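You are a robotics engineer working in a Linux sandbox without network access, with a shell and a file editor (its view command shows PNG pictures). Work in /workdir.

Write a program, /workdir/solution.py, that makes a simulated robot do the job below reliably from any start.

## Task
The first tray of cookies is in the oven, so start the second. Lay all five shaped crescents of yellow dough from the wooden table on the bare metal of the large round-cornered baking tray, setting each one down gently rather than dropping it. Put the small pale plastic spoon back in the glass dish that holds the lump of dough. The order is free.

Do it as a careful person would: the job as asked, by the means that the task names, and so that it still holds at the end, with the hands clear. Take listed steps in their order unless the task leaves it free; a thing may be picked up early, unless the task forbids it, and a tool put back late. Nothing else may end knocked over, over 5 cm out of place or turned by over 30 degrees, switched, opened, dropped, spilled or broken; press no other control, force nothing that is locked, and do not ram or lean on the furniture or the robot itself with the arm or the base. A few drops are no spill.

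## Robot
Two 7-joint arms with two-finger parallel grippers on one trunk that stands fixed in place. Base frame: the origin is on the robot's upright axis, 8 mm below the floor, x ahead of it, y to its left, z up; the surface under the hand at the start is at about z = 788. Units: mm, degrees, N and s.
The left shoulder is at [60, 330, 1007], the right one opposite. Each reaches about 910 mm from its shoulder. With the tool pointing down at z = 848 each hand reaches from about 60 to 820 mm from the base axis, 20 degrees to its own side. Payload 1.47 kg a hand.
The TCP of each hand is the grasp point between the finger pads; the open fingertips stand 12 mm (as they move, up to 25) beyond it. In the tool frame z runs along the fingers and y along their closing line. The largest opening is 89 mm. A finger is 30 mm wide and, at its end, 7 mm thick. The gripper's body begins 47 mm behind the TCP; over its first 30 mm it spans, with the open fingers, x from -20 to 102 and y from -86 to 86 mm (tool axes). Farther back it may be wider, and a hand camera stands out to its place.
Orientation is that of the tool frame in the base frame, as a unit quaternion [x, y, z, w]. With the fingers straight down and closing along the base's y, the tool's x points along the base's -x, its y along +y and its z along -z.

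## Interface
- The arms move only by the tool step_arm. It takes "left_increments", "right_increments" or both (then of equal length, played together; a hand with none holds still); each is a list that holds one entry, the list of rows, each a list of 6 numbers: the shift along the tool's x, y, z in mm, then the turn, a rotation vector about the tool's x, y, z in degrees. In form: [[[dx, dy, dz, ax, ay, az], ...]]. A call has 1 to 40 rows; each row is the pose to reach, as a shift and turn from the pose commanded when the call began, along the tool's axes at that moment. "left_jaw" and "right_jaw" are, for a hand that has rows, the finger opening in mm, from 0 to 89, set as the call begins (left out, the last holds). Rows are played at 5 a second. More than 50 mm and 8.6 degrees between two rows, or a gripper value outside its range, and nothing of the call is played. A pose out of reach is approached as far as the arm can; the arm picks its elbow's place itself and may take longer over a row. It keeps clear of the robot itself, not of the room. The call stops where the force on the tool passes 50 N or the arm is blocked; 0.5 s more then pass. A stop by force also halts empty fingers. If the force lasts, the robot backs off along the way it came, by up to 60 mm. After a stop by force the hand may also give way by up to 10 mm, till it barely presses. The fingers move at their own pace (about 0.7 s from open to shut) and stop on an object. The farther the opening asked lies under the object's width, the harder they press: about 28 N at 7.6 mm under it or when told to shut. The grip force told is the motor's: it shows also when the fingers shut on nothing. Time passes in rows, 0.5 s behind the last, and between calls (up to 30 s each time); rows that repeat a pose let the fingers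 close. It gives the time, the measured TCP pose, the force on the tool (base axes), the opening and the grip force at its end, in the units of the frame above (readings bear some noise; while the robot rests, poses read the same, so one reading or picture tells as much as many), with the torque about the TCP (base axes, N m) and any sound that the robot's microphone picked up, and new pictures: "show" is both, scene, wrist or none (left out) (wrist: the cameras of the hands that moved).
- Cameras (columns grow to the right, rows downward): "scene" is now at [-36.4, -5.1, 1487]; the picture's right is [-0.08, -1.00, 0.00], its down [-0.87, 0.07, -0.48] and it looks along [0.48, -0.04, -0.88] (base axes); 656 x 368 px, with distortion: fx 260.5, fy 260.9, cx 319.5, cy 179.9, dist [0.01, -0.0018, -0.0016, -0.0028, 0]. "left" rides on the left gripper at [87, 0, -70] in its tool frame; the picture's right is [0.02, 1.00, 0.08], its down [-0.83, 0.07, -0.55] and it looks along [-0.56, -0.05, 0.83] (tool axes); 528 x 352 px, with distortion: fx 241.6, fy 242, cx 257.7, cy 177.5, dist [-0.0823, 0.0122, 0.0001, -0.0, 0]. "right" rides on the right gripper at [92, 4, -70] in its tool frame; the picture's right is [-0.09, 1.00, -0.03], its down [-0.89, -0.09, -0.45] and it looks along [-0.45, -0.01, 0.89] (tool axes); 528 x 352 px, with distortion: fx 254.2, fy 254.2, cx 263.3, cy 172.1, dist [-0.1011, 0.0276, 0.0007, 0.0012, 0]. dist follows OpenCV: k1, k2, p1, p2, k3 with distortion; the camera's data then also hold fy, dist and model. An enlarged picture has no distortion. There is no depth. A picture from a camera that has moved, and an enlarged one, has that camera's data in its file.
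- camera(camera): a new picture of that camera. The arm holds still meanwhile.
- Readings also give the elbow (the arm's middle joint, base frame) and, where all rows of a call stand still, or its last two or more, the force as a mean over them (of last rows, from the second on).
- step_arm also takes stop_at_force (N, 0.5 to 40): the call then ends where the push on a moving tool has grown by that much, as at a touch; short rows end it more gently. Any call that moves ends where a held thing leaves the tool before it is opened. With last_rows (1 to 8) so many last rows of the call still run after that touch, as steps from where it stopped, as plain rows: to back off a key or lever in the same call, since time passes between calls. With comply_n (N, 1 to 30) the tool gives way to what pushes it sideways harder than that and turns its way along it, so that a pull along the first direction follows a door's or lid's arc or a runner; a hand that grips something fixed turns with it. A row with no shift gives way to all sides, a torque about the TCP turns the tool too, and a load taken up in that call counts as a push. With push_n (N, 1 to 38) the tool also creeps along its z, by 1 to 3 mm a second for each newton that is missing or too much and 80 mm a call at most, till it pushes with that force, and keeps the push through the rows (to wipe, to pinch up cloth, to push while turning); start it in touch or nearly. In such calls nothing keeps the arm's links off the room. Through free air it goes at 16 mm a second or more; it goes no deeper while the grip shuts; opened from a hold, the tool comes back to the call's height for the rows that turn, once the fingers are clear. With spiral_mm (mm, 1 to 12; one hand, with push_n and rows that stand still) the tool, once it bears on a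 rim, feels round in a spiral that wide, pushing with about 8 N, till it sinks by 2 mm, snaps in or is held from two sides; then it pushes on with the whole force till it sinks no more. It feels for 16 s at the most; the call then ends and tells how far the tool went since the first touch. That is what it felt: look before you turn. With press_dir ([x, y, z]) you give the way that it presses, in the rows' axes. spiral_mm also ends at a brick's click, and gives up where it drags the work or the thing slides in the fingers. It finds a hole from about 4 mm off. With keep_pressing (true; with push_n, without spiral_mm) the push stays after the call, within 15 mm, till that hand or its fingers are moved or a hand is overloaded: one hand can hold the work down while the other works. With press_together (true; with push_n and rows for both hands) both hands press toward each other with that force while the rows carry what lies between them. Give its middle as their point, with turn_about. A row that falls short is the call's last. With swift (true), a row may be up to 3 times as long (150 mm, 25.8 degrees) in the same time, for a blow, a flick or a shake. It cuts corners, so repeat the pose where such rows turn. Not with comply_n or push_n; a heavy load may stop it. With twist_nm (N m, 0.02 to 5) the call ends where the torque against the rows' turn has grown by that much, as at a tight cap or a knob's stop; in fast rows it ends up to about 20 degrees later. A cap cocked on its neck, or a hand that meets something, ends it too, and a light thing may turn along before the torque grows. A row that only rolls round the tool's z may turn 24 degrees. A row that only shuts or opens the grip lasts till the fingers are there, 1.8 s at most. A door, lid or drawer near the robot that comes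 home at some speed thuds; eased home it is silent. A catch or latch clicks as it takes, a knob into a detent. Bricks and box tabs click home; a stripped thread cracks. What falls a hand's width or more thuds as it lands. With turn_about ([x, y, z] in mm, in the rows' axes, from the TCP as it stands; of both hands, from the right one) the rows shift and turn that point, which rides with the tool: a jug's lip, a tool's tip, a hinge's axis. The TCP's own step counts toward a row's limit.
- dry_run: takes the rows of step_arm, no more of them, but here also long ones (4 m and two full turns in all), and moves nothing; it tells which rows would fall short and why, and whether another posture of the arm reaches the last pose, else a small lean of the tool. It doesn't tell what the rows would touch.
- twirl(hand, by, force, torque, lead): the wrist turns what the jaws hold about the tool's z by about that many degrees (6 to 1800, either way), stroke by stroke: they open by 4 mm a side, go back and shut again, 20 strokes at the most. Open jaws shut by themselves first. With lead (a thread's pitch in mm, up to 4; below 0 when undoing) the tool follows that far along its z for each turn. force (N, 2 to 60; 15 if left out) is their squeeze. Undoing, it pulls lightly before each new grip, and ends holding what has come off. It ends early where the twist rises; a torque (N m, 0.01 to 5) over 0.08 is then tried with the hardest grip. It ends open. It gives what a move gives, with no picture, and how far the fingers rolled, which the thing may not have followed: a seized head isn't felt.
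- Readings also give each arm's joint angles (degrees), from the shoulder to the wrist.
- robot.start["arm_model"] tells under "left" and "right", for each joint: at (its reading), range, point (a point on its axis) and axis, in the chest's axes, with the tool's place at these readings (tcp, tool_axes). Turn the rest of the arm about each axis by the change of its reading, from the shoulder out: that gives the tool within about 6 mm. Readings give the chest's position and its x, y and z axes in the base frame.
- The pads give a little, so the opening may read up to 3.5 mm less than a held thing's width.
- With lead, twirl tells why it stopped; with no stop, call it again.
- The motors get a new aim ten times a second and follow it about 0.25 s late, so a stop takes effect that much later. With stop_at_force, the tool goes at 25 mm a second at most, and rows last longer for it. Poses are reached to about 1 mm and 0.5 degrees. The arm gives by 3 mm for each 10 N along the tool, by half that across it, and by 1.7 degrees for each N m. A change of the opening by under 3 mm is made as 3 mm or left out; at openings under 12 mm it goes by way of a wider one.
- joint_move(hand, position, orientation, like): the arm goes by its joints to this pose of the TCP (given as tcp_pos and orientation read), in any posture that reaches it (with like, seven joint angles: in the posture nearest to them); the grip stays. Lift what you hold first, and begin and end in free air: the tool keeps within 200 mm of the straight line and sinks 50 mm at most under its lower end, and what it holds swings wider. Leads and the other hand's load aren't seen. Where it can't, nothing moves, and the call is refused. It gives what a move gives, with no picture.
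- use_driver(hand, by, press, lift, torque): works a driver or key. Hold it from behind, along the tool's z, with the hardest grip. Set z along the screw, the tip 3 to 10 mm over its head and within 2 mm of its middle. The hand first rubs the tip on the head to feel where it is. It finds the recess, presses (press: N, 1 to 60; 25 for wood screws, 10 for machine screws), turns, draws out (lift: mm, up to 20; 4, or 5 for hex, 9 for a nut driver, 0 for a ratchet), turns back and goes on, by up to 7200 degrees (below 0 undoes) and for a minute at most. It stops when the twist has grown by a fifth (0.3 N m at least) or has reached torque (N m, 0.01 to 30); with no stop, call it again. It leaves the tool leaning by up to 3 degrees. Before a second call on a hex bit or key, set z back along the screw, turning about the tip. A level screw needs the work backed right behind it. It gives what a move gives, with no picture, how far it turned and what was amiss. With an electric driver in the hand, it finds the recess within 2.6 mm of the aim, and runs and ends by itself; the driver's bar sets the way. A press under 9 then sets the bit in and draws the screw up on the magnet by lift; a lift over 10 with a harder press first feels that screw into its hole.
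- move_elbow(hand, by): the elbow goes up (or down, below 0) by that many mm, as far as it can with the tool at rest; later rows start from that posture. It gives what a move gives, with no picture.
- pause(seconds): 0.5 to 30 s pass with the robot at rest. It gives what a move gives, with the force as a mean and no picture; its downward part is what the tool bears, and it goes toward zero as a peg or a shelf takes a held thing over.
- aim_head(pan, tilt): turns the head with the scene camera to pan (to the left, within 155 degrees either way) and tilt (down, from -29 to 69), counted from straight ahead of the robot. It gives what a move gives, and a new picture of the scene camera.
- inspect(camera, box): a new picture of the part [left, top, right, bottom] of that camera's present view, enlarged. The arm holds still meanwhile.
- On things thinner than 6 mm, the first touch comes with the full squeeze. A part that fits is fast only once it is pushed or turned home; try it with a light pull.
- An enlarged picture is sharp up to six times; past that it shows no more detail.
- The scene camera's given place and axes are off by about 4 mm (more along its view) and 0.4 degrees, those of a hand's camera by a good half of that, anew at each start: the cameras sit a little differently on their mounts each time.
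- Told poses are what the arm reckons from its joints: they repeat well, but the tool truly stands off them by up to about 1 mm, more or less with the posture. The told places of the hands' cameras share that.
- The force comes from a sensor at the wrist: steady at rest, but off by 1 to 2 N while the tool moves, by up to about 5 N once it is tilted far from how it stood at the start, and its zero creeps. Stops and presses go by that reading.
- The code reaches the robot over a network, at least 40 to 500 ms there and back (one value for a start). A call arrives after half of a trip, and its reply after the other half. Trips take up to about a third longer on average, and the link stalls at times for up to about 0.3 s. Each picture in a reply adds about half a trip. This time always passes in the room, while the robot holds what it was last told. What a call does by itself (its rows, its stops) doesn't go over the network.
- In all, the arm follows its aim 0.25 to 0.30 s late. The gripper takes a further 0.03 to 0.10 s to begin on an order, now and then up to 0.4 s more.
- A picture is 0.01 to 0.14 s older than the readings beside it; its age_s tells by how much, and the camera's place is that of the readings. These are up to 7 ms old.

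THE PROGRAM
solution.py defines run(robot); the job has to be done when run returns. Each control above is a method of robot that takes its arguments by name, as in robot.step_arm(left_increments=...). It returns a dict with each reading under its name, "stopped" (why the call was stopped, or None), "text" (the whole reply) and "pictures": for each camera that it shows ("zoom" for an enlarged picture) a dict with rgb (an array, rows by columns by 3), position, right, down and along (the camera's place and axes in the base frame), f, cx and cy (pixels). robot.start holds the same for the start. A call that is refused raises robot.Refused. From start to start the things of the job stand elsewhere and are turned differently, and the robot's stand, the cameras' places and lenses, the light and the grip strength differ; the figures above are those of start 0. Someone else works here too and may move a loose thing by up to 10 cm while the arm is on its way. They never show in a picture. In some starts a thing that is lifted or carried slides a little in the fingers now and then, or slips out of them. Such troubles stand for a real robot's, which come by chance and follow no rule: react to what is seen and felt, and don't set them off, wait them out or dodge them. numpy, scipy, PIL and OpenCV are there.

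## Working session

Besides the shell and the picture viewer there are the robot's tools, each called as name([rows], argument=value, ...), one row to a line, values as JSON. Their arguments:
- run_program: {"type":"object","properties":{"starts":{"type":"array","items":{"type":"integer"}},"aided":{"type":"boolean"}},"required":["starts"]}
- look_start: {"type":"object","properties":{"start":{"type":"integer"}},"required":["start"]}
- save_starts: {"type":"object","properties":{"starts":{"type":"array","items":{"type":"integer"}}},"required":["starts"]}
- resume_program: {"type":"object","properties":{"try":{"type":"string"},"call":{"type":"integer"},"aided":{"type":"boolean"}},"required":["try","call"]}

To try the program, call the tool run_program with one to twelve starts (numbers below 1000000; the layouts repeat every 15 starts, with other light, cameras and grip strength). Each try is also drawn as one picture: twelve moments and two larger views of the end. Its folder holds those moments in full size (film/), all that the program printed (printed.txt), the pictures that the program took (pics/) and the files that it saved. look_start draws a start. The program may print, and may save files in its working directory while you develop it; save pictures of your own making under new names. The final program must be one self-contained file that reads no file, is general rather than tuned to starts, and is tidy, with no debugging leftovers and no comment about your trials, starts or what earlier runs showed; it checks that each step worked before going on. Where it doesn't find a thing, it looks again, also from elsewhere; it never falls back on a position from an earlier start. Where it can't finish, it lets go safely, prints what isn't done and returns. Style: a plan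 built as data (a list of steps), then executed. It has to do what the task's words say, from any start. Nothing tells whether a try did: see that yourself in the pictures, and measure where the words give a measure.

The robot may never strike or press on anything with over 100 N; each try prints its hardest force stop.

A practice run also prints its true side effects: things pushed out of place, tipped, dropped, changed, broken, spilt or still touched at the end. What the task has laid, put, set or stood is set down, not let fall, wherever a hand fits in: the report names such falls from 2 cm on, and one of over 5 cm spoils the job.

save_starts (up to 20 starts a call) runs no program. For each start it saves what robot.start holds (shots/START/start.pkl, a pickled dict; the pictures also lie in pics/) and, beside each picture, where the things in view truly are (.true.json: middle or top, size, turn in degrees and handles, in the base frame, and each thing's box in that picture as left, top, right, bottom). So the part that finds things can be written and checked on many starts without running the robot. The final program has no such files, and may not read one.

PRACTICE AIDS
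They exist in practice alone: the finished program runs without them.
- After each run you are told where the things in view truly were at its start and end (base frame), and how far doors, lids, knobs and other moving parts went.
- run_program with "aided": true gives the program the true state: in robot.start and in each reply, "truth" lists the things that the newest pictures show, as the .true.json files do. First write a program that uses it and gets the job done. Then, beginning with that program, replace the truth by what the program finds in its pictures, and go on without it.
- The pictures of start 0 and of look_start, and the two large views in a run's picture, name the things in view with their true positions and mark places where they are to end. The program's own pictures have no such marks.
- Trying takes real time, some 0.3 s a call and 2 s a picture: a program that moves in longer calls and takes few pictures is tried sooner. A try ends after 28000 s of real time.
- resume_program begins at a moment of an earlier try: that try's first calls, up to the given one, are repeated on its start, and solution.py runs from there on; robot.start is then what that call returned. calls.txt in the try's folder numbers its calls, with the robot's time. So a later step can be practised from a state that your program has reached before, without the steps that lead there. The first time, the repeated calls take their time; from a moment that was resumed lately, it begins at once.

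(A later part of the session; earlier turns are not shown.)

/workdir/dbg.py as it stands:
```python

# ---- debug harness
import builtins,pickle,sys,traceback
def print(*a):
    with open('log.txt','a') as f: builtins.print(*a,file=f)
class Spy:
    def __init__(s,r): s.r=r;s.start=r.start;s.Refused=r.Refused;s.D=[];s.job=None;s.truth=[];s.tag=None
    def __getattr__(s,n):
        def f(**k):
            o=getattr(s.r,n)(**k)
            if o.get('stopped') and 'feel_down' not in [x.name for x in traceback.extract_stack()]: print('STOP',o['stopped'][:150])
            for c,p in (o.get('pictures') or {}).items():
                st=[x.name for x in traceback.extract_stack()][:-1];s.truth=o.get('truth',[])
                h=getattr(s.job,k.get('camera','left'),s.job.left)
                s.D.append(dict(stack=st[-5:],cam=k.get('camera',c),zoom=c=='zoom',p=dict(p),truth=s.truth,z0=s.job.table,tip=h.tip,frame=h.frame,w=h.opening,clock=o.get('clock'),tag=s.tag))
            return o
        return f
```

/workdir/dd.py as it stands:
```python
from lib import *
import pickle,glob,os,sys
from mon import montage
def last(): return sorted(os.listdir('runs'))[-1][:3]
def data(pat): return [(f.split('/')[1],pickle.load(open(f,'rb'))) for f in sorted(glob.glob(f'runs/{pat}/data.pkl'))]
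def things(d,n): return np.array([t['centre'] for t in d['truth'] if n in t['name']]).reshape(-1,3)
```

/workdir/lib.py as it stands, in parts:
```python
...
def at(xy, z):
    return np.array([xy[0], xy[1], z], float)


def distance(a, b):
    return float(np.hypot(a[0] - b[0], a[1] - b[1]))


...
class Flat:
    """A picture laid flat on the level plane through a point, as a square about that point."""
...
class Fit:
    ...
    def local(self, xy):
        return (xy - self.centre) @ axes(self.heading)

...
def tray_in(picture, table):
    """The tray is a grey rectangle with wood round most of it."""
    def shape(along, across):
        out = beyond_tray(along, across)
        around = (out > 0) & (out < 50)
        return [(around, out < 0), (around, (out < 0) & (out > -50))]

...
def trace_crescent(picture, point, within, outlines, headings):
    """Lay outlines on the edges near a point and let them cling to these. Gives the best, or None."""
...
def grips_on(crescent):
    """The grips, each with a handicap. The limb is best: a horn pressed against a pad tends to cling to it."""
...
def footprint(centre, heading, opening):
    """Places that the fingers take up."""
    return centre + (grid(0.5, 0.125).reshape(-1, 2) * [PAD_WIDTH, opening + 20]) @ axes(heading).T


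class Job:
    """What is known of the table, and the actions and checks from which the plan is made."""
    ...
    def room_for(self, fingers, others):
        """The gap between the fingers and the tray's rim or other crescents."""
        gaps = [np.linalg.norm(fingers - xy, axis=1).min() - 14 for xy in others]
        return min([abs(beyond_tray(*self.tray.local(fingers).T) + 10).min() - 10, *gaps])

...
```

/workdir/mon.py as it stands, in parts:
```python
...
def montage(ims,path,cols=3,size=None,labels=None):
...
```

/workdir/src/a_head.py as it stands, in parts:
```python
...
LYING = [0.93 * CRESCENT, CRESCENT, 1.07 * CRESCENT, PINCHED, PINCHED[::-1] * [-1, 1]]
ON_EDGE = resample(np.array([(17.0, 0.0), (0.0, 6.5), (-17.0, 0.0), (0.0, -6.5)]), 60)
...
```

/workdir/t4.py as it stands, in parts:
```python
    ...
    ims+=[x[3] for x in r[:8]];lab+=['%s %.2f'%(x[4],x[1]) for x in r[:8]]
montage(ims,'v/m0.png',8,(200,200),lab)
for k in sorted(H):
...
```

run_program(starts=[0,7,15], aided=true)

```text
start 0: the program ran to its end; ended at 389 s after 209 calls; force stops 0; side effects: none; picture: runs/016_start0/film.png
truly, at the start (base frame, mm): dough crescent middle [520.0, 373.0, 794.0]; round-cornered baking tray middle [607.0, 6.0, 803.0], turned -84.0 degrees; dough crescent middle [541.0, 276.0, 794.0]; dough crescent middle [751.0, 257.0, 794.0]; dough crescent middle [601.0, 291.0, 794.0]; dough crescent middle [359.0, 350.0, 794.0]; plastic spoon middle [332.0, -398.0, 790.0], turned -85.0 degrees; glass dish middle [535.0, -388.0, 810.0], turned -72.0 degrees; dough bit middle [506.0, -369.0, 798.0]; dough bit middle [540.0, -362.0, 797.0]; dough lump middle [548.0, -410.0, 808.0]
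truly, at the end (base frame, mm): dough crescent middle [559.0, 65.0, 797.0]; round-cornered baking tray middle [607.0, 6.0, 803.0], turned -84.0 degrees; dough crescent middle [626.0, 71.0, 797.0]; dough crescent middle [460.0, 50.0, 797.0]; dough crescent middle [690.0, 79.0, 797.0]; dough crescent middle [499.0, 57.0, 797.0]; plastic spoon middle [513.0, -356.0, 805.0], turned 44.0 degrees; glass dish middle [535.0, -388.0, 810.0], turned -72.0 degrees; dough lump middle [548.0, -410.0, 808.0]; mixer speed slider middle [721.0, -647.0, 942.0], slid to 0.0 (shut 0.0, open 24.0); dough bit middle [506.0, -369.0, 798.0]; dough bit middle [540.0, -362.0, 797.0]; hand mixer middle [692.0, -652.0, 863.0], turned -83.0 degrees
truly, parts that move: mixer speed slider slides from 0 (shut) to 24 (open) mm: 0 at the start, 0 to 0 on the way, 0 at the end

start 7: the program ran to its end; ended at 304 s after 200 calls; force stops 0; side effects: none; picture: runs/016_start7/film.png
truly, at the start (base frame, mm): dough crescent middle [680.0, 340.0, 790.0]; round-cornered baking tray middle [606.0, -12.0, 799.0], turned 97.0 degrees; dough crescent middle [749.0, 313.0, 790.0]; dough crescent middle [423.0, 295.0, 789.0]; dough crescent middle [578.0, 392.0, 790.0]; dough crescent middle [312.0, 332.0, 790.0]; plastic spoon middle [331.0, -486.0, 786.0], turned -85.0 degrees; glass dish middle [575.0, -383.0, 806.0], turned -87.0 degrees; dough bit middle [553.0, -356.0, 794.0]; dough bit middle [587.0, -358.0, 793.0]; dough lump middle [582.0, -407.0, 804.0]
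truly, at the end (base frame, mm): dough crescent middle [607.0, 48.0, 793.0]; round-cornered baking tray middle [606.0, -12.0, 799.0], turned 97.0 degrees; dough crescent middle [467.0, 32.0, 793.0]; dough crescent middle [533.0, 39.0, 792.0]; dough crescent middle [687.0, 62.0, 792.0]; dough crescent middle [638.0, -22.0, 793.0]; plastic spoon middle [567.0, -343.0, 801.0], turned 27.0 degrees; glass dish middle [575.0, -383.0, 806.0], turned -87.0 degrees; dough lump middle [582.0, -407.0, 804.0]; mixer speed slider middle [756.0, -623.0, 938.0], slid to 0.0 (shut 0.0, open 24.0); dough bit middle [553.0, -356.0, 794.0]; dough bit middle [587.0, -358.0, 793.0]; hand mixer middle [728.0, -629.0, 859.0], turned -82.0 degrees
truly, parts that move: mixer speed slider slides from 0 (shut) to 24 (open) mm: 0 at the start, 0 to 0 on the way, 0 at the end

start 15: the program ran to its end; ended at 882 s after 624 calls; force stops 0; side effects: none; picture: runs/016_start15/film.png
truly, at the start (base frame, mm): dough crescent middle [520.0, 373.0, 794.0]; round-cornered baking tray middle [607.0, 5.0, 803.0], turned -84.0 degrees; dough crescent middle [541.0, 276.0, 794.0]; dough crescent middle [751.0, 257.0, 794.0]; dough crescent middle [602.0, 291.0, 794.0]; dough crescent middle [359.0, 350.0, 794.0]; plastic spoon middle [332.0, -398.0, 790.0], turned -85.0 degrees; glass dish middle [535.0, -389.0, 810.0], turned -72.0 degrees; dough bit middle [506.0, -369.0, 798.0]; dough bit middle [539.0, -362.0, 797.0]
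truly, at the end (base frame, mm): dough crescent middle [568.0, 65.0, 797.0]; round-cornered baking tray middle [607.0, 5.0, 803.0], turned -84.0 degrees; dough crescent middle [697.0, 75.0, 797.0]; dough crescent middle [755.0, 255.0, 792.0]; dough crescent middle [629.0, 68.0, 797.0]; dough crescent middle [504.0, 60.0, 797.0]; plastic spoon middle [515.0, -360.0, 804.0], turned 44.0 degrees; glass dish middle [535.0, -389.0, 810.0], turned -72.0 degrees; dough lump middle [548.0, -410.0, 808.0]; mixer speed slider middle [721.0, -648.0, 942.0], slid to 0.0 (shut 0.0, open 24.0); dough bit middle [506.0, -369.0, 798.0]; dough bit middle [539.0, -362.0, 797.0]; hand mixer middle [692.0, -652.0, 863.0], turned -83.0 degrees
truly, parts that move: mixer speed slider slides from 0 (shut) to 24 (open) mm: 0 at the start, 0 to 0 on the way, 0 at the end
```

```bash
cd /workdir && tail -n 70 runs/016_start0/log.txt runs/016_start7/log.txt | cut -c1-150; grep -v count_laid runs/016_start15/log.txt | cut -c1-150
```

```text
==> runs/016_start0/log.txt <==
  [27] feel_table_height  z=788.1
  [34] choose_crescent  c=[602.9 294.9] s=0.99 w=18.0
  [46] true_up_camera  err=[ 0.8 -1.6 -0. ]
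  [50] count_laid 0 
  [55] choose_crescent  c=[602.3 293.6] s=0.99 w=17.9
  [71] take_crescent  open=14.7
  [86] lay_crescent  
  [89] count_laid 1 
  [91] count_laid 1 
  [99] choose_crescent  c=[540.6 278.8] s=0.99 w=18.1
  [119] take_crescent  open=14.7
  [134] lay_crescent  
  [136] count_laid 2 
  [138] count_laid 2 
  [144] choose_crescent  c=[521.8 373.1] s=0.99 w=18.0
  [161] take_crescent  open=14.7
  [176] lay_crescent  
  [183] count_laid 3 
  [185] count_laid 3 
  [200] choose_crescent  c=[359.2 351.5] s=0.97 w=17.2
  [216] take_crescent  open=11.5
  [232] lay_crescent  
  [236] count_laid 4 
  [238] count_laid 4 
  [257] choose_crescent  c=[753.2 258.4] s=0.99 w=22.6
  [276] take_crescent  open=19.6
  [292] lay_crescent  
  [295] count_laid 5 
  [318] spoon_is_in_dish False 
  [321] find_spoon  Fit(centre=array([ 333. , -398.5]), heading=95.0, score=0.9061559438705444)
  [343] take_spoon  open=10.8
  [347] bring_spoon_over_dish  
  [358] lay_spoon  
  [368] spoon_is_in_dish True 
  [371] count_laid 5 
  [373] count_laid 5 
  [375] count_laid 5 
  [377] count_laid 5 
  [379] count_laid 5 
  [384] spoon_is_in_dish True 
All done.

==> runs/016_start7/log.txt <==
  [25] feel_table_height  z=784.0
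  [33] choose_crescent  c=[581.6 392.9] s=0.99 w=18.4
  [43] true_up_camera  err=[ 2.5 -2.2 -0. ]
  [46] count_laid 0 
  [52] choose_crescent  c=[579.5 391.1] s=0.99 w=18.0
  [65] take_crescent  open=14.8
  [77] lay_crescent  
  [80] count_laid 1 
  [81] count_laid 1 
  [88] choose_crescent  c=[682.4 337.6] s=0.99 w=17.7
  [102] take_crescent  open=14.8
  [114] lay_crescent  
  [116] count_laid 2 
  [118] count_laid 2 
  [125] choose_crescent  c=[423.5 292.9] s=0.98 w=18.0
  [142] take_crescent  open=14.8
  [154] lay_crescent  
  [156] count_laid 3 
  [158] count_laid 3 
  [163] choose_crescent  c=[751.9 312.9] s=0.99 w=17.9
  [177] take_crescent  open=14.4
  [190] lay_crescent  
  [194] count_laid 4 
  [196] count_laid 4 
  [202] choose_crescent  c=[311.8 330.5] s=0.99 w=17.5
  [215] take_crescent  open=12.4
  [229] lay_crescent  
  [231] count_laid 5 
  [249] spoon_is_in_dish False 
  [251] find_spoon  Fit(centre=array([ 334., -485.]), heading=95.0, score=0.8975651860237122)
  [269] take_spoon  open=11.2
  [273] bring_spoon_over_dish  
  [281] lay_spoon  
  [289] spoon_is_in_dish True 
  [292] count_laid 5 
  [293] count_laid 5 
  [294] count_laid 5 
  [296] count_laid 5 
  [297] count_laid 5 
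  [300] spoon_is_in_dish True 
All done.
  [25] feel_table_height  z=788.1
  [30] choose_crescent  c=[541.5 281.2] s=0.98 w=17.5
  [39] true_up_camera  err=[ 0.3 -1.6 -0. ]
  [50] choose_crescent  c=[540.6 279.4] s=0.99 w=17.4
  [62] take_crescent  open=14.8
  [75] lay_crescent  
  [83] choose_crescent  c=[603.  294.9] s=0.98 w=17.7
  [100] take_crescent  open=14.8
  [112] lay_crescent  
  [122] choose_crescent  c=[522.9 374.1] s=0.99 w=18.1
  [136] take_crescent  open=14.8
  [148] lay_crescent  
  [171] choose_crescent  c=[359.5 352.9] s=0.88 w=16.5
  [183] take_crescent  open=13.7
  [196] lay_crescent  
  [244] choose_crescent  c=[754.6 259.6] s=0.96 w=22.4
lay crescent 5 on the tray: the crescent has stayed on the table
  [320] choose_crescent  c=[754.4 258.5] s=0.95 w=24.4
lay crescent 5 on the tray: the crescent has stayed on the table
  [386] choose_crescent  c=[756.5 255.6] s=0.89 w=19.9
lay crescent 5 on the tray: the crescent no longer lies as it did
  [427] choose_crescent  c=[757.3 255.6] s=0.89 w=20.0
lay crescent 5 on the tray: the crescent no longer lies as it did
  [471] choose_crescent  c=[756.8 256.2] s=0.89 w=19.9
lay crescent 5 on the tray: the crescent no longer lies as it did
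  [522] choose_crescent  c=[757.1 255.8] s=0.88 w=20.4
lay crescent 5 on the tray: the crescent no longer lies as it did
  [537] spoon_is_in_dish False 
  [540] find_spoon  Fit(centre=array([ 333., -401.]), heading=97.0, score=0.8898580074310303)
  [558] take_spoon  open=10.8
  [562] bring_spoon_over_dish  
  [571] lay_spoon  
  [580] spoon_is_in_dish True 
  [634] choose_crescent  c=[756.1 256.6] s=0.89 w=19.5
lay crescent 5 on the tray: the crescent no longer lies as it did
  [682] choose_crescent  c=[756.2 255.5] s=0.89 w=19.9
lay crescent 5 on the tray: the crescent no longer lies as it did
  [729] choose_crescent  c=[756.8 256.3] s=0.89 w=19.6
lay crescent 5 on the tray: the crescent no longer lies as it did
  [775] choose_crescent  c=[756.9 255.5] s=0.90 w=19.6
lay crescent 5 on the tray: the crescent no longer lies as it did
  [820] choose_crescent  c=[757.  256.2] s=0.89 w=20.0
lay crescent 5 on the tray: the crescent no longer lies as it did
  [863] choose_crescent  c=[757.  256.2] s=0.89 w=19.6
lay crescent 5 on the tray: the crescent no longer lies as it did
  [878] spoon_is_in_dish True 
Not done: lay crescent 5 on the tray; see that the crescents lie flat
```

View /workdir/runs/016_start0/film.png

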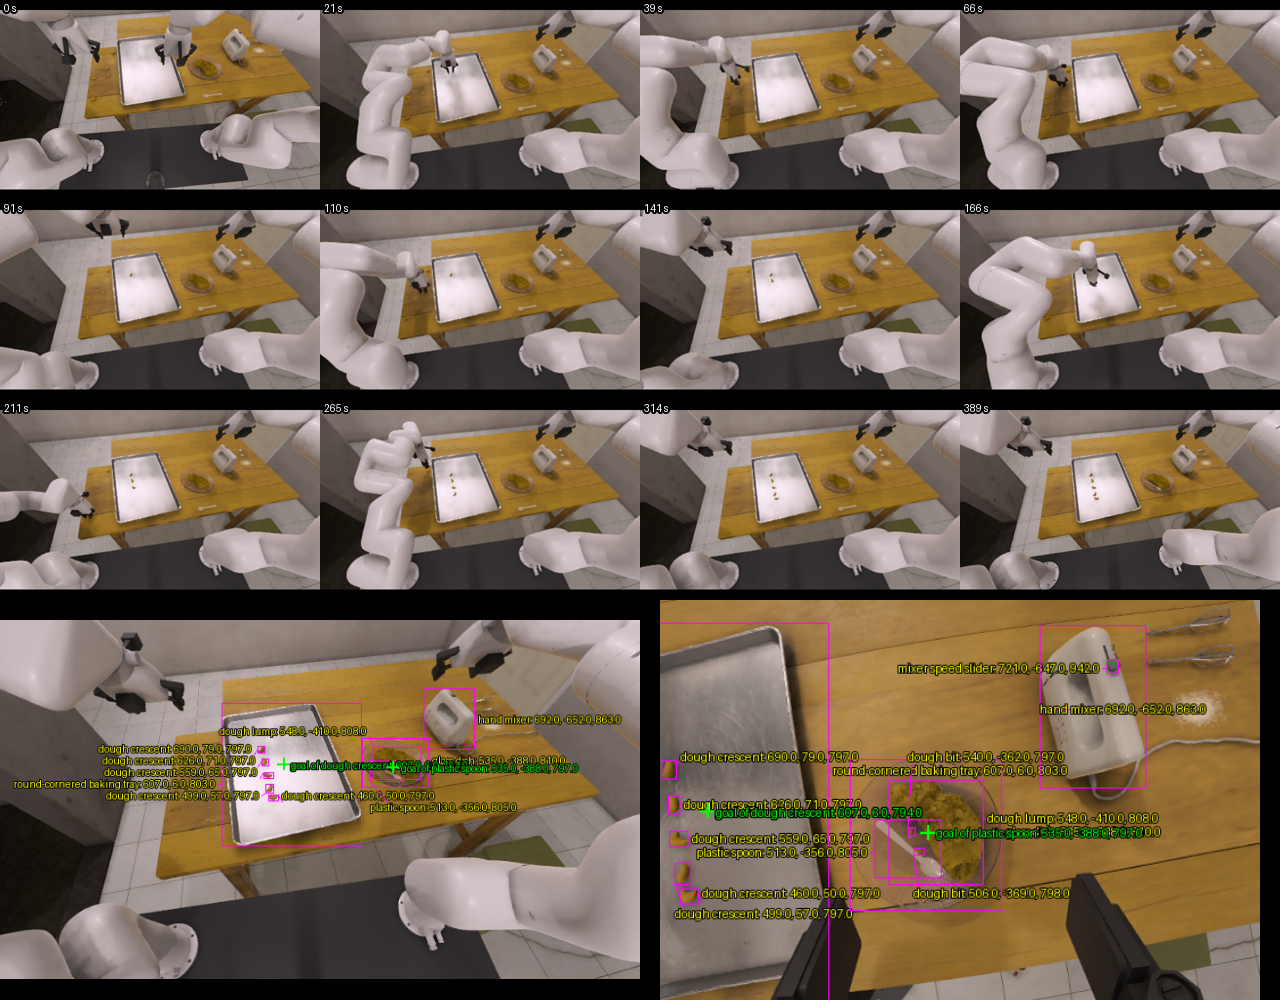

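```bash
cd /workdir && cat mon.py && cat > t6.py <<'E'
from dd import *
pat=sys.argv[1];t0=float(sys.argv[2]);t1=float(sys.argv[3])
skip=sys.argv[4].split(',') if len(sys.argv)>4 else []
ims=[]
for n,D in data(pat):
    for d in D:
        if t0<=d['clock']<=t1 and not any(s in d['stack'] for s in skip):
            im=d['p']['rgb'].copy()
            s=320/max(im.shape[:2]);im=cv2.resize(im,None,fx=s,fy=s,interpolation=cv2.INTER_AREA)
            c=np.zeros((260,320,3),np.uint8);h=min(260,im.shape[0]);c[:h,:im.shape[1]]=im[:h]
            names=[x for x in d['stack'] if x not in('g','look','look_at','view','f')]
            cv2.putText(c,f"{d['clock']:.0f} "+'/'.join(x[:14] for x in names[-2:]),(2,12),0,.42,(255,255,255),1)
            ims.append(c)
print(len(ims))
ims=ims[:20]
while len(ims)%5: ims.append(ims[0]*0)
cv2.imwrite('v/m0.png',np.vstack([np.hstack(ims[i:i+5]) for i in range(0,len(ims),5)])[...,::-1])
E
python t6.py 016_start0 196 300
```

```text
import numpy as np, cv2
def montage(ims,path,cols=3,size=None,labels=None):
    if size is None: size=(max(i.shape[1] for i in ims),max(i.shape[0] for i in ims))
    w,h=size;rows=(len(ims)+cols-1)//cols
    M=np.zeros((rows*h,cols*w,3),np.uint8)
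    for k,im in enumerate(ims):
        im=np.clip(np.nan_to_num(im),0,255).astype(np.uint8)
        if im.ndim==2: im=np.dstack([im]*3)
        s=min(w/im.shape[1],h/im.shape[0]); im=cv2.resize(im,(int(im.shape[1]*s),int(im.shape[0]*s)),interpolation=cv2.INTER_AREA if s<1 else cv2.INTER_LINEAR)
        if labels: cv2.putText(im,str(labels[k]),(3,13),0,0.45,(0,255,255),1)
        M[k//cols*h:k//cols*h+im.shape[0],k%cols*w:k%cols*w+im.shape[1]]=im
    cv2.imwrite(path,M[...,::-1])Traceback (most recent call last):
  File "/workdir/t6.py", line 7, in <module>
    if t0<=d['clock']<=t1 and not any(s in d['stack'] for s in skip):
       ^^^^^^^^^^^^^^^^^^
TypeError: '<=' not supported between instances of 'float' and 'NoneType'
```

View /workdir/v/m0.png

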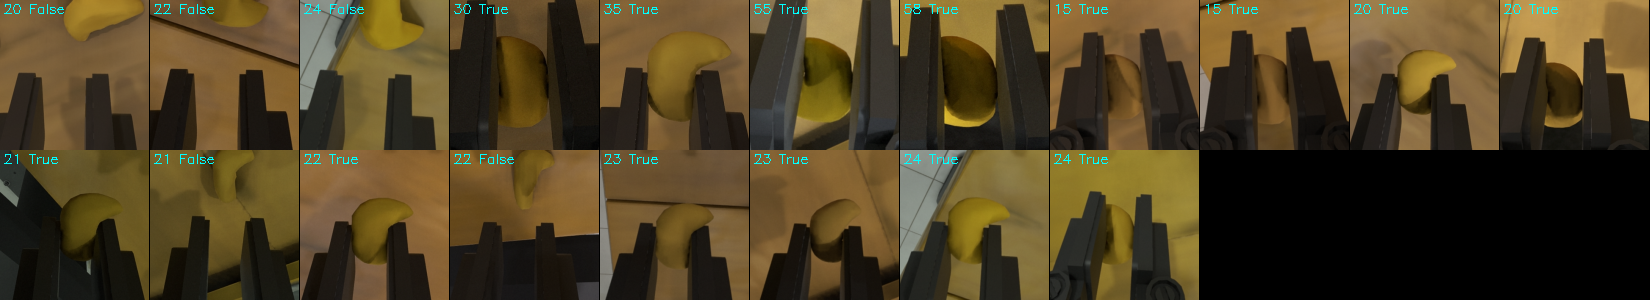

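```bash
cd /workdir && sed -i "s/clock=o.get('clock')/clock=max(s.job.left.reading['clock'],s.job.right.reading['clock'])/" dbg.py && cat > t6.py <<'E'
from dd import *
pat=sys.argv[1];t0=float(sys.argv[2]);t1=float(sys.argv[3])
skip=sys.argv[4].split(',') if len(sys.argv)>4 else []
ims=[]
for n,D in data(pat):
    for i,d in enumerate(D):
        t=i if D[-1]['clock'] is None else d['clock']
        names=[x for x in d['stack'] if x not in('g','look','look_at','view','f')]
        if t1<0: print(t,names[-1],end='; ')
        if t0<=t<=t1 and not any(s in d['stack'] for s in skip):
            im=d['p']['rgb'].copy()
            s=min(320/im.shape[1],260/im.shape[0]);im=cv2.resize(im,None,fx=s,fy=s,interpolation=cv2.INTER_AREA)
            c=np.zeros((260,320,3),np.uint8);h=min(260,im.shape[0]);c[:h,:im.shape[1]]=im[:h]
            cv2.putText(c,f"{t:.0f} "+'/'.join(x[:16] for x in names[-2:]),(2,12),0,.42,(0,255,255),1)
            ims.append(c)
print(len(ims))
ims=ims[:20]
if ims:
    while len(ims)%5: ims.append(ims[0]*0)
    cv2.imwrite('v/m0.png',np.vstack([np.hstack(ims[i:i+5]) for i in range(0,len(ims),5)])[...,::-1])
E
python t6.py 016_start0 0 -1; python t6.py 016_start15 0 -1 | cut -c1-1500
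```

```text
0 tray_pictures; 1 choose_crescent; 2 trace; 3 trace; 4 trace; 5 tray_pictures; 6 choose_crescent; 7 trace; 8 trace; 9 trace; 10 lay_crescent; 11 tray_pictures; 12 tray_pictures; 13 choose_crescent; 14 trace; 15 trace; 16 trace; 17 lay_crescent; 18 tray_pictures; 19 tray_pictures; 20 choose_crescent; 21 trace; 22 trace; 23 trace; 24 lay_crescent; 25 tray_pictures; 26 tray_pictures; 27 choose_crescent; 28 trace; 29 trace; 30 trace; 31 trace; 32 trace; 33 lay_crescent; 34 tray_pictures; 35 tray_pictures; 36 choose_crescent; 37 trace; 38 trace; 39 trace; 40 trace; 41 trace; 42 trace; 43 lay_crescent; 44 tray_pictures; 45 tray_pictures; 46 trace; 47 trace; 48 trace; 49 trace; 50 trace; 51 find_dish; 52 spoon_is_in_dish; 53 find_spoon; 54 find_spoon; 55 take_spoon; 56 bring_spoon_over_dish; 57 find_dish; 58 spoon_is_in_dish; 59 tray_pictures; 60 tray_pictures; 61 tray_pictures; 62 tray_pictures; 63 tray_pictures; 64 find_dish; 65 spoon_is_in_dish; 0
0 tray_pictures; 1 choose_crescent; 2 trace; 3 trace; 4 trace; 5 tray_pictures; 6 choose_crescent; 7 trace; 8 trace; 9 trace; 10 lay_crescent; 11 tray_pictures; 12 tray_pictures; 13 choose_crescent; 14 trace; 15 trace; 16 trace; 17 lay_crescent; 18 tray_pictures; 19 tray_pictures; 20 choose_crescent; 21 trace; 22 trace; 23 trace; 24 lay_crescent; 25 tray_pictures; 26 tray_pictures; 27 choose_crescent; 28 trace; 29 trace; 30 trace; 31 trace; 32 trace; 33 trace; 34 trace; 35 lay_crescent; 36 tray_pictures; 37 tray_pictures; 38 choose_crescent; 39 trace; 40 trace; 41 trace; 42 trace; 43 choose_crescent; 44 trace; 45 trace; 46 trace; 47 trace; 48 choose_crescent; 49 trace; 50 trace; 51 trace; 52 trace; 53 trace; 54 trace; 55 tray_pictures; 56 choose_crescent; 57 trace; 58 trace; 59 trace; 60 trace; 61 choose_crescent; 62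 trace; 63 trace; 64 trace; 65 trace; 66 choose_crescent; 67 trace; 68 trace; 69 trace; 70 trace; 71 trace; 72 trace; 73 tray_pictures; 74 choose_crescent; 75 trace; 76 trace; 77 trace; 78 trace; 79 choose_crescent; 80 trace; 81 trace; 82 trace; 83 trace; 84 choose_crescent; 85 trace; 86 trace; 87 trace; 88 tray_pictures; 89 choose_crescent; 90 trace; 91 trace; 92 trace; 93 trace; 94 choose_crescent; 95 trace; 96 trace; 97 trace; 98 trace; 99 choose_crescent; 100 trace; 101 trace; 102 tray_pictures; 103 choose_crescent; 104 trace; 105 trace; 106 trace; 107 trace; 108 choose_crescent; 109 trace; 110 trace; 111 trace; 112 trace; 113 choose_crescent; 114 trace; 115 t
```

```bash
cd /workdir && python t6.py 016_start0 27 46 && cp v/m0.png v/m1.png && python t6.py 016_start15 38 57
```

```text
20
20
```

View /workdir/v/m1.png

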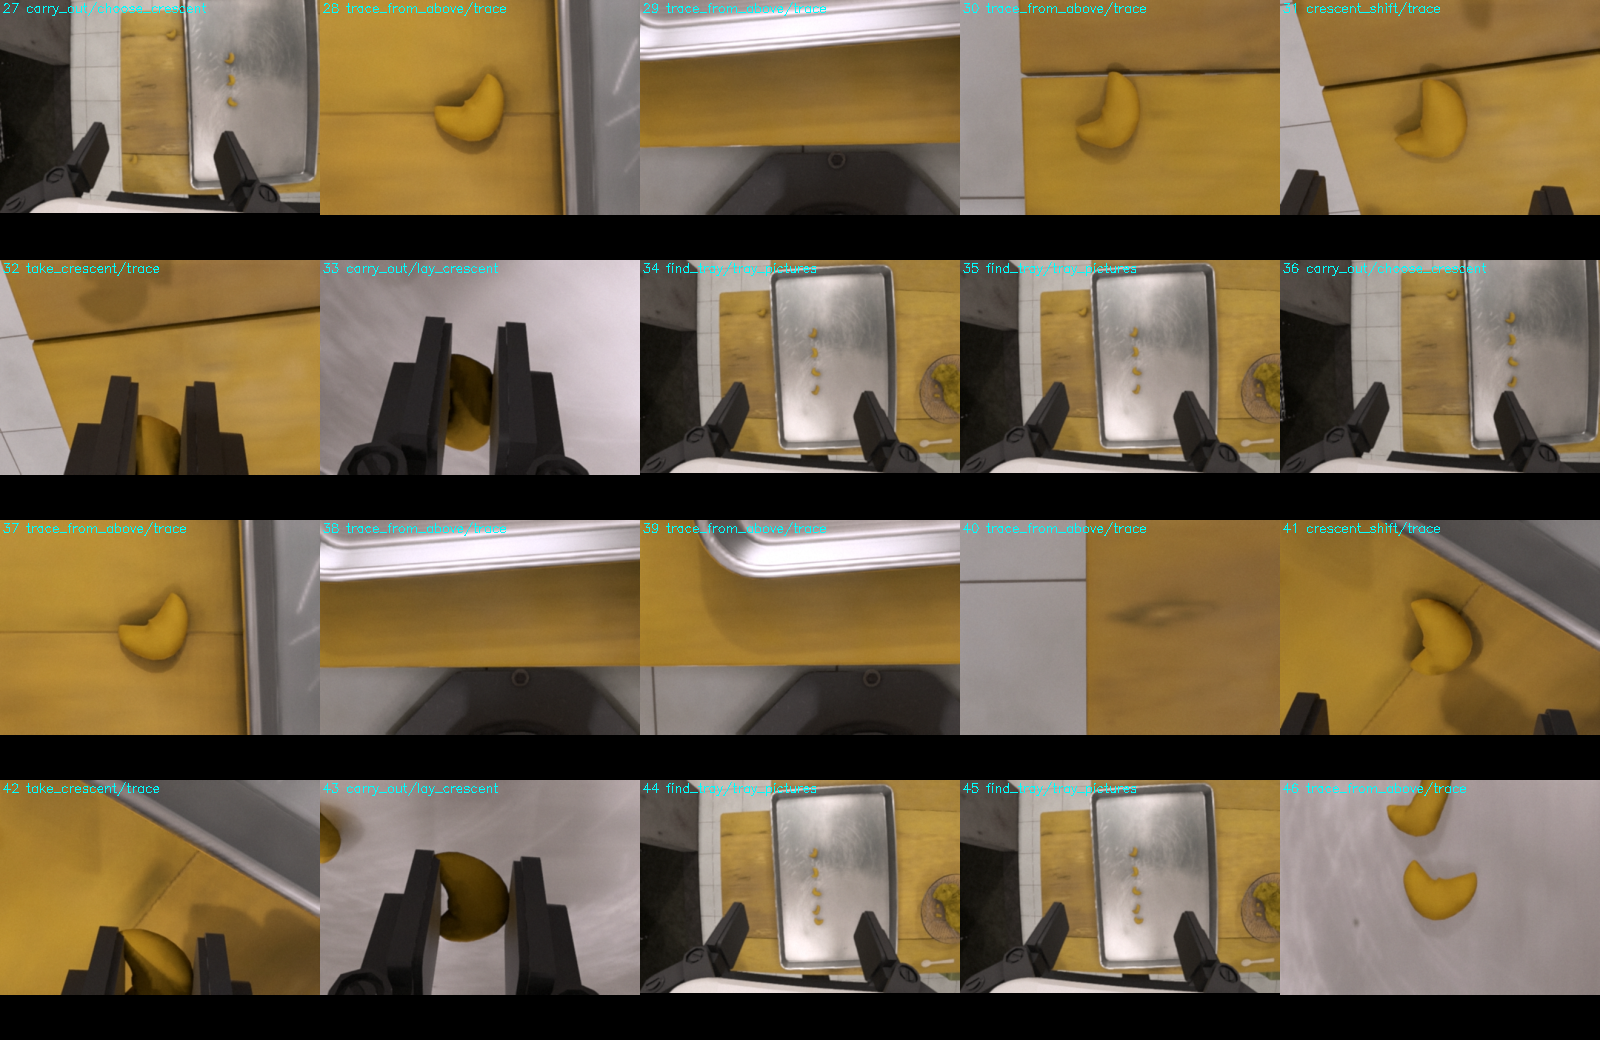

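View /workdir/v/m0.png

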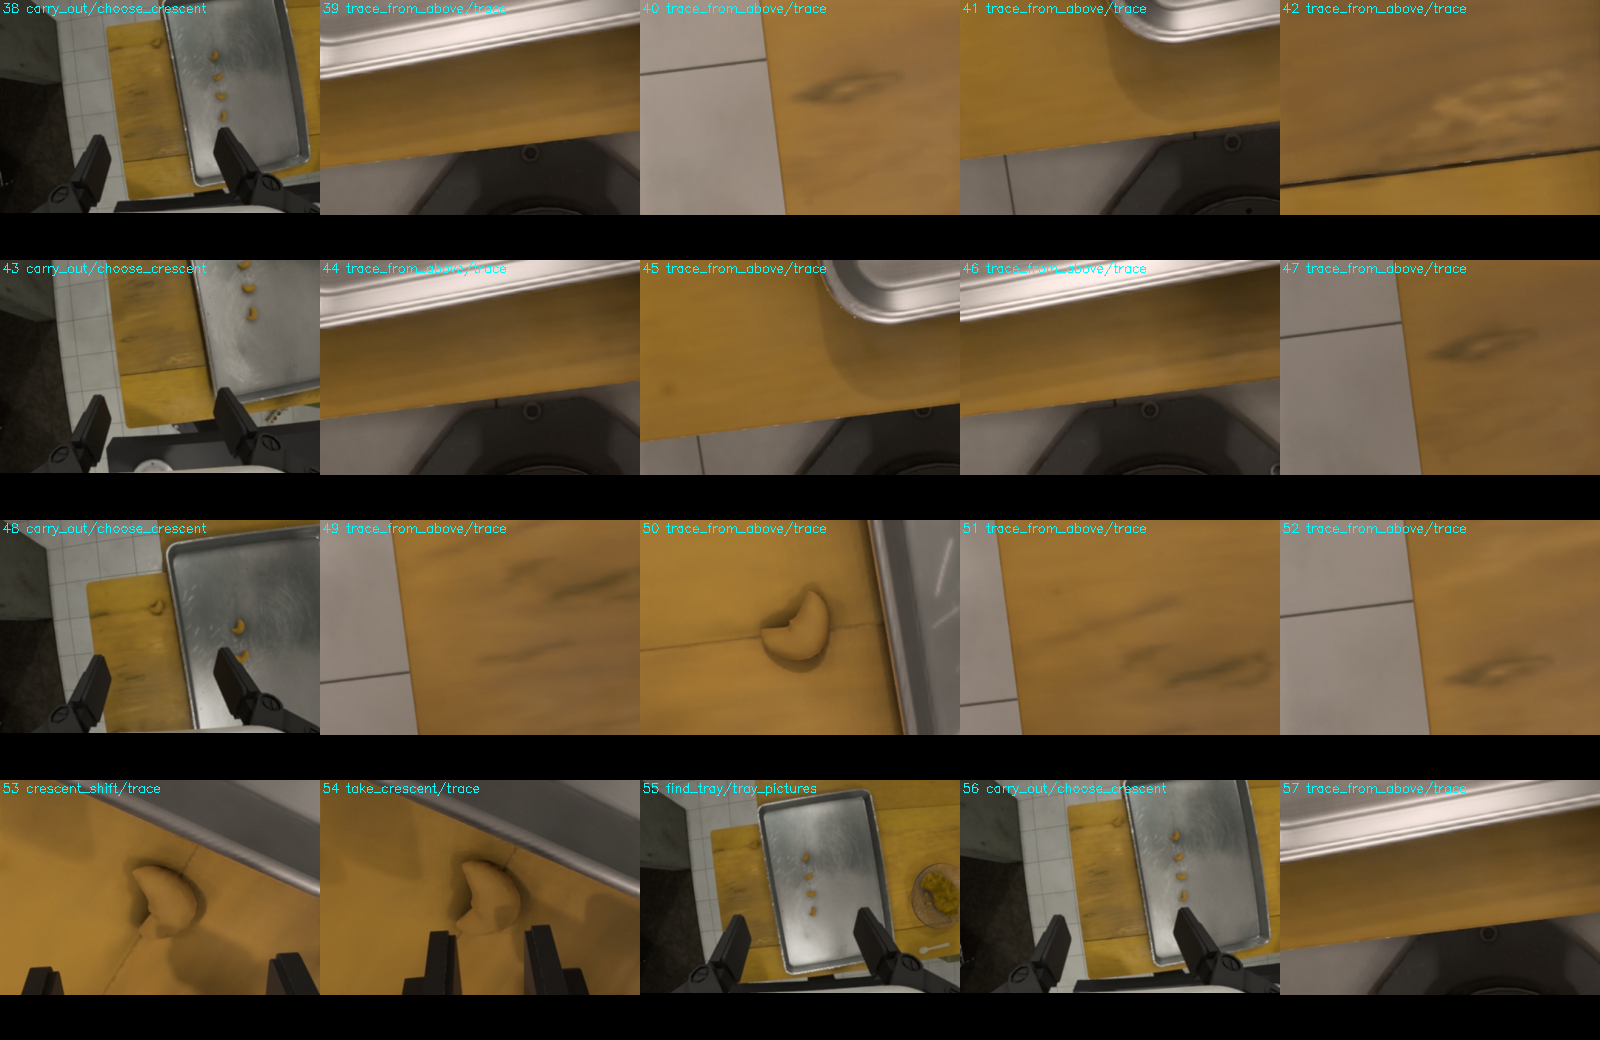

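```bash
cd /workdir && cat > t7.py <<'E'
from dd import *
n,D=data('016_start0')[0]
tray=tray_in(D[35]['p'],D[35]['z0']);print(tray)
d=D[37];c=trace_crescent(d['p'],at([752,258],d['z0']+6),18,LYING,np.arange(0,360,5))
print(c.hollow,tray.local(c.centre))
class J: pass
j=J();j.tray=tray
for h,g in grips_on(c): print(h,g.width,g.heading,g.centre,Job.room_for(j,footprint(g.centre,g.heading,g.width+9),[]))
E
python t7.py; cat ex9.py; tail -n 12 runs/015*/log.txt | cut -c1-200 | head -70; sed -n 95,125p runs/016_start0/calls.txt | cut -c1-200
```

```text
Fit(centre=array([605.,   9.]), heading=6.0, score=0.24484774470329285)
(array([768.46466948, 255.53376536]), array([755.2457404 , 265.15252259]), array([754.27516423, 275.53120975])) [174.15925484 233.93242064]
0 17.828618354532985 -36.0415188544399 [762.5551091  248.85378295] -5.363053785439206
6 22.54763609701874 -54.64178654918321 [752.30391542 258.8275794 ] 7.35188753738538
GAP=0.5
def run(robot):
    robot=Spy(robot);J=robot.job=Job(robot);L=J.left
    def jaw(w,dz=0):
        t0=L.reading['clock'];L._play([[0,0,dz,0,0,0]],L.yaw,left_jaw=float(w));return L.opening,round(L.reading['clock']-t0,1),L.reading['left_grasp_force']
    def js(t): print(t,np.round(L.reading['left_joint angles'][:3]).astype(int))
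    try:
        J.withdraw();js('up');J.find_tray();J.feel_table_height();js('feel');J.choose_crescent();js('top');J.true_up_camera();js('cal')
        E={}
        for w in np.arange(13.2,14.8,.15): jaw(26);E[round(w,2)]=jaw(w)[0]-w
        hi,lo=max(E,key=E.get),min(E,key=E.get);print('hi',hi,E[hi].round(2),'lo',lo,E[lo].round(2))
        for k in range(5):
            J.withdraw();J.choose_crescent();g=J.grip;J.laid.append(J.crescent.centre)
            J.hover(L,J.crescent.centre,L.yaw_along(g.heading,g.centre),jaw=55);xy=g.centre+J.crescent_shift();js('hover')
            J.hover(L,xy,L.yaw,jaw=26);J.touch(L,xy,-5,16);w=(hi,lo)[k%2];o=[]
            for n in range(12):
                r=jaw(w)
                if n==0 or r[1]>1.5 or abs(r[0]-w)>1: o.append((n,*r))
                if r[1]>1.7 and not hasattr(J,'said'): J.said=1;print([l for l in L.reading['text'].split('\n') if l.split(':')[0] not in L.reading])
                jaw(26)
            J.hover(L,xy,L.yaw);print(k,w,o)
    except Exception: print(traceback.format_exc()[-600:])
==> runs/015_start21/log.txt <==
hi 14.25 0.55 lo 14.1 -0.4
hover [ 91 -37 -74]
[]
0 14.25 [(0, 14.0, 1.2, 0.7), (1, 14.0, 5.7, 0.2)]
hover [ 36 -49 -27]
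1 14.1 [(0, 14.0, 1.1, 0.4), (3, 14.0, 5.7, 0.1)]
hover [ 48 -26 -30]
2 14.25 [(0, 14.0, 1.1, 0.1)]
hover [  9  63 -27]
3 14.1 [(0, 14.0, 1.1, 0.0), (2, 14.0, 5.7, 0.3)]
hover [ 20  63 -28]
4 14.25 [(0, 14.0, 1.1, 0.6)]

==> runs/015_start22/log.txt <==
hi 13.5 0.6 lo 13.35 -0.45
hover [ 120  -31 -120]
[]
0 13.5 [(0, 13.7, 5.7, 0.1), (1, 13.7, 5.8, 0.5), (3, 13.7, 5.8, 0.3), (5, 14.1, 5.8, 0.1)]
hover [ 146  -45 -132]
1 13.35 [(0, 13.3, 1.1, 0.5), (6, 13.3, 5.7, 0.3), (10, 13.7, 5.7, 0.1), (11, 12.9, 1.9, 0.0)]
hover [ 118   26 -113]
2 13.5 [(0, 14.1, 2.0, 0.0)]
hover [ 158  -64 -125]
3 13.35 [(0, 11.0, 1.4, 1.0), (6, 13.3, 5.8, 0.0), (8, 13.7, 5.7, 0.3)]
hover [ 49 -55 -52]
4 13.5 [(0, 14.1, 1.2, 0.2), (3, 13.3, 5.8, 0.1)]

==> runs/015_start24/log.txt <==
hi 13.5 0.6 lo 13.35 -0.65
hover [16 29 -1]
[]
0 13.5 [(0, 14.1, 1.1, 0.2), (1, 14.1, 5.8, 0.3), (2, 11.6, 1.3, 0.1)]
hover [12  9 -2]
1 13.35 [(0, 11.2, 1.3, 0.6)]
hover [13 43 14]
2 13.5 [(0, 14.1, 1.9, 0.0)]
hover [ -4 -21  30]
3 13.35 [(0, 13.7, 1.1, 0.0), (1, 12.7, 1.9, 0.0)]
hover [ 8 65 19]
4 13.5 [(0, 14.1, 1.2, 0.7), (1, 13.1, 5.7, 0.3)]
95 191.1 s step_arm
96 191.5 s inspect
97 195.9 s step_arm
98 196.2 s inspect
99 200.1 s step_arm
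100 200.4 s inspect
101 203.1 s step_arm
102 203.4 s inspect
103 204.7 s step_arm
104 207.2 s step_arm
105 210.7 s step_arm
106 211.8 s step_arm
107 214.1 s step_arm
108 216.2 s step_arm
109 216.5 s inspect
110 220.8 s step_arm
111 221.2 s inspect
112 223.4 s step_arm
113 226.1 s step_arm
114 227.1 s step_arm
115 228.4 s step_arm
116 231.5 s step_arm
117 234.2 s step_arm
118 236.3 s joint_move
119 236.7 s camera
120 238.3 s step_arm
121 238.7 s camera
122 241.1 s step_arm
123 241.4 s camera
124 245.3 s step_arm
125 245.6 s inspect
```

```bash
cd /workdir && cat > t7.py <<'E'
from dd import *
n,D=data('016_start15')[0]
ims=[];lab=[]
def draw(d,c,pt):
    f=Flat(d['p'],pt,40,.25);im=f.rgb.copy()
    if c is not None: cv2.polylines(im,[np.int32((c.outline-f.xy[0,0])/.25)],True,(0,0,255),1)
    return im
top=None
for i,d in enumerate(D[:130]):
    pt=at([755,257],d['z0']+6)
    if 'trace_from_above' in d['stack'] and distance(d['p']['position'],pt)<20:
        top=trace_crescent(d['p'],pt,18,[*LYING,ON_EDGE],np.arange(0,360,5));ims.append(draw(d,top,pt));lab.append(f'{i} top {top.score:.2f}')
    elif i>50 and 'crescent_shift' in d['stack']:
        c=trace_crescent(d['p'],pt,18,[top.outline],np.arange(-30,31,5));ims.append(draw(d,c,pt));lab.append(f'{i} hov {c.score:.2f} {np.ptp(c.outline-top.outline,axis=0).max():.1f}')
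montage(ims,'v/m0.png',5,labels=lab)
E
python t7.py
```

```text
(no output)
```

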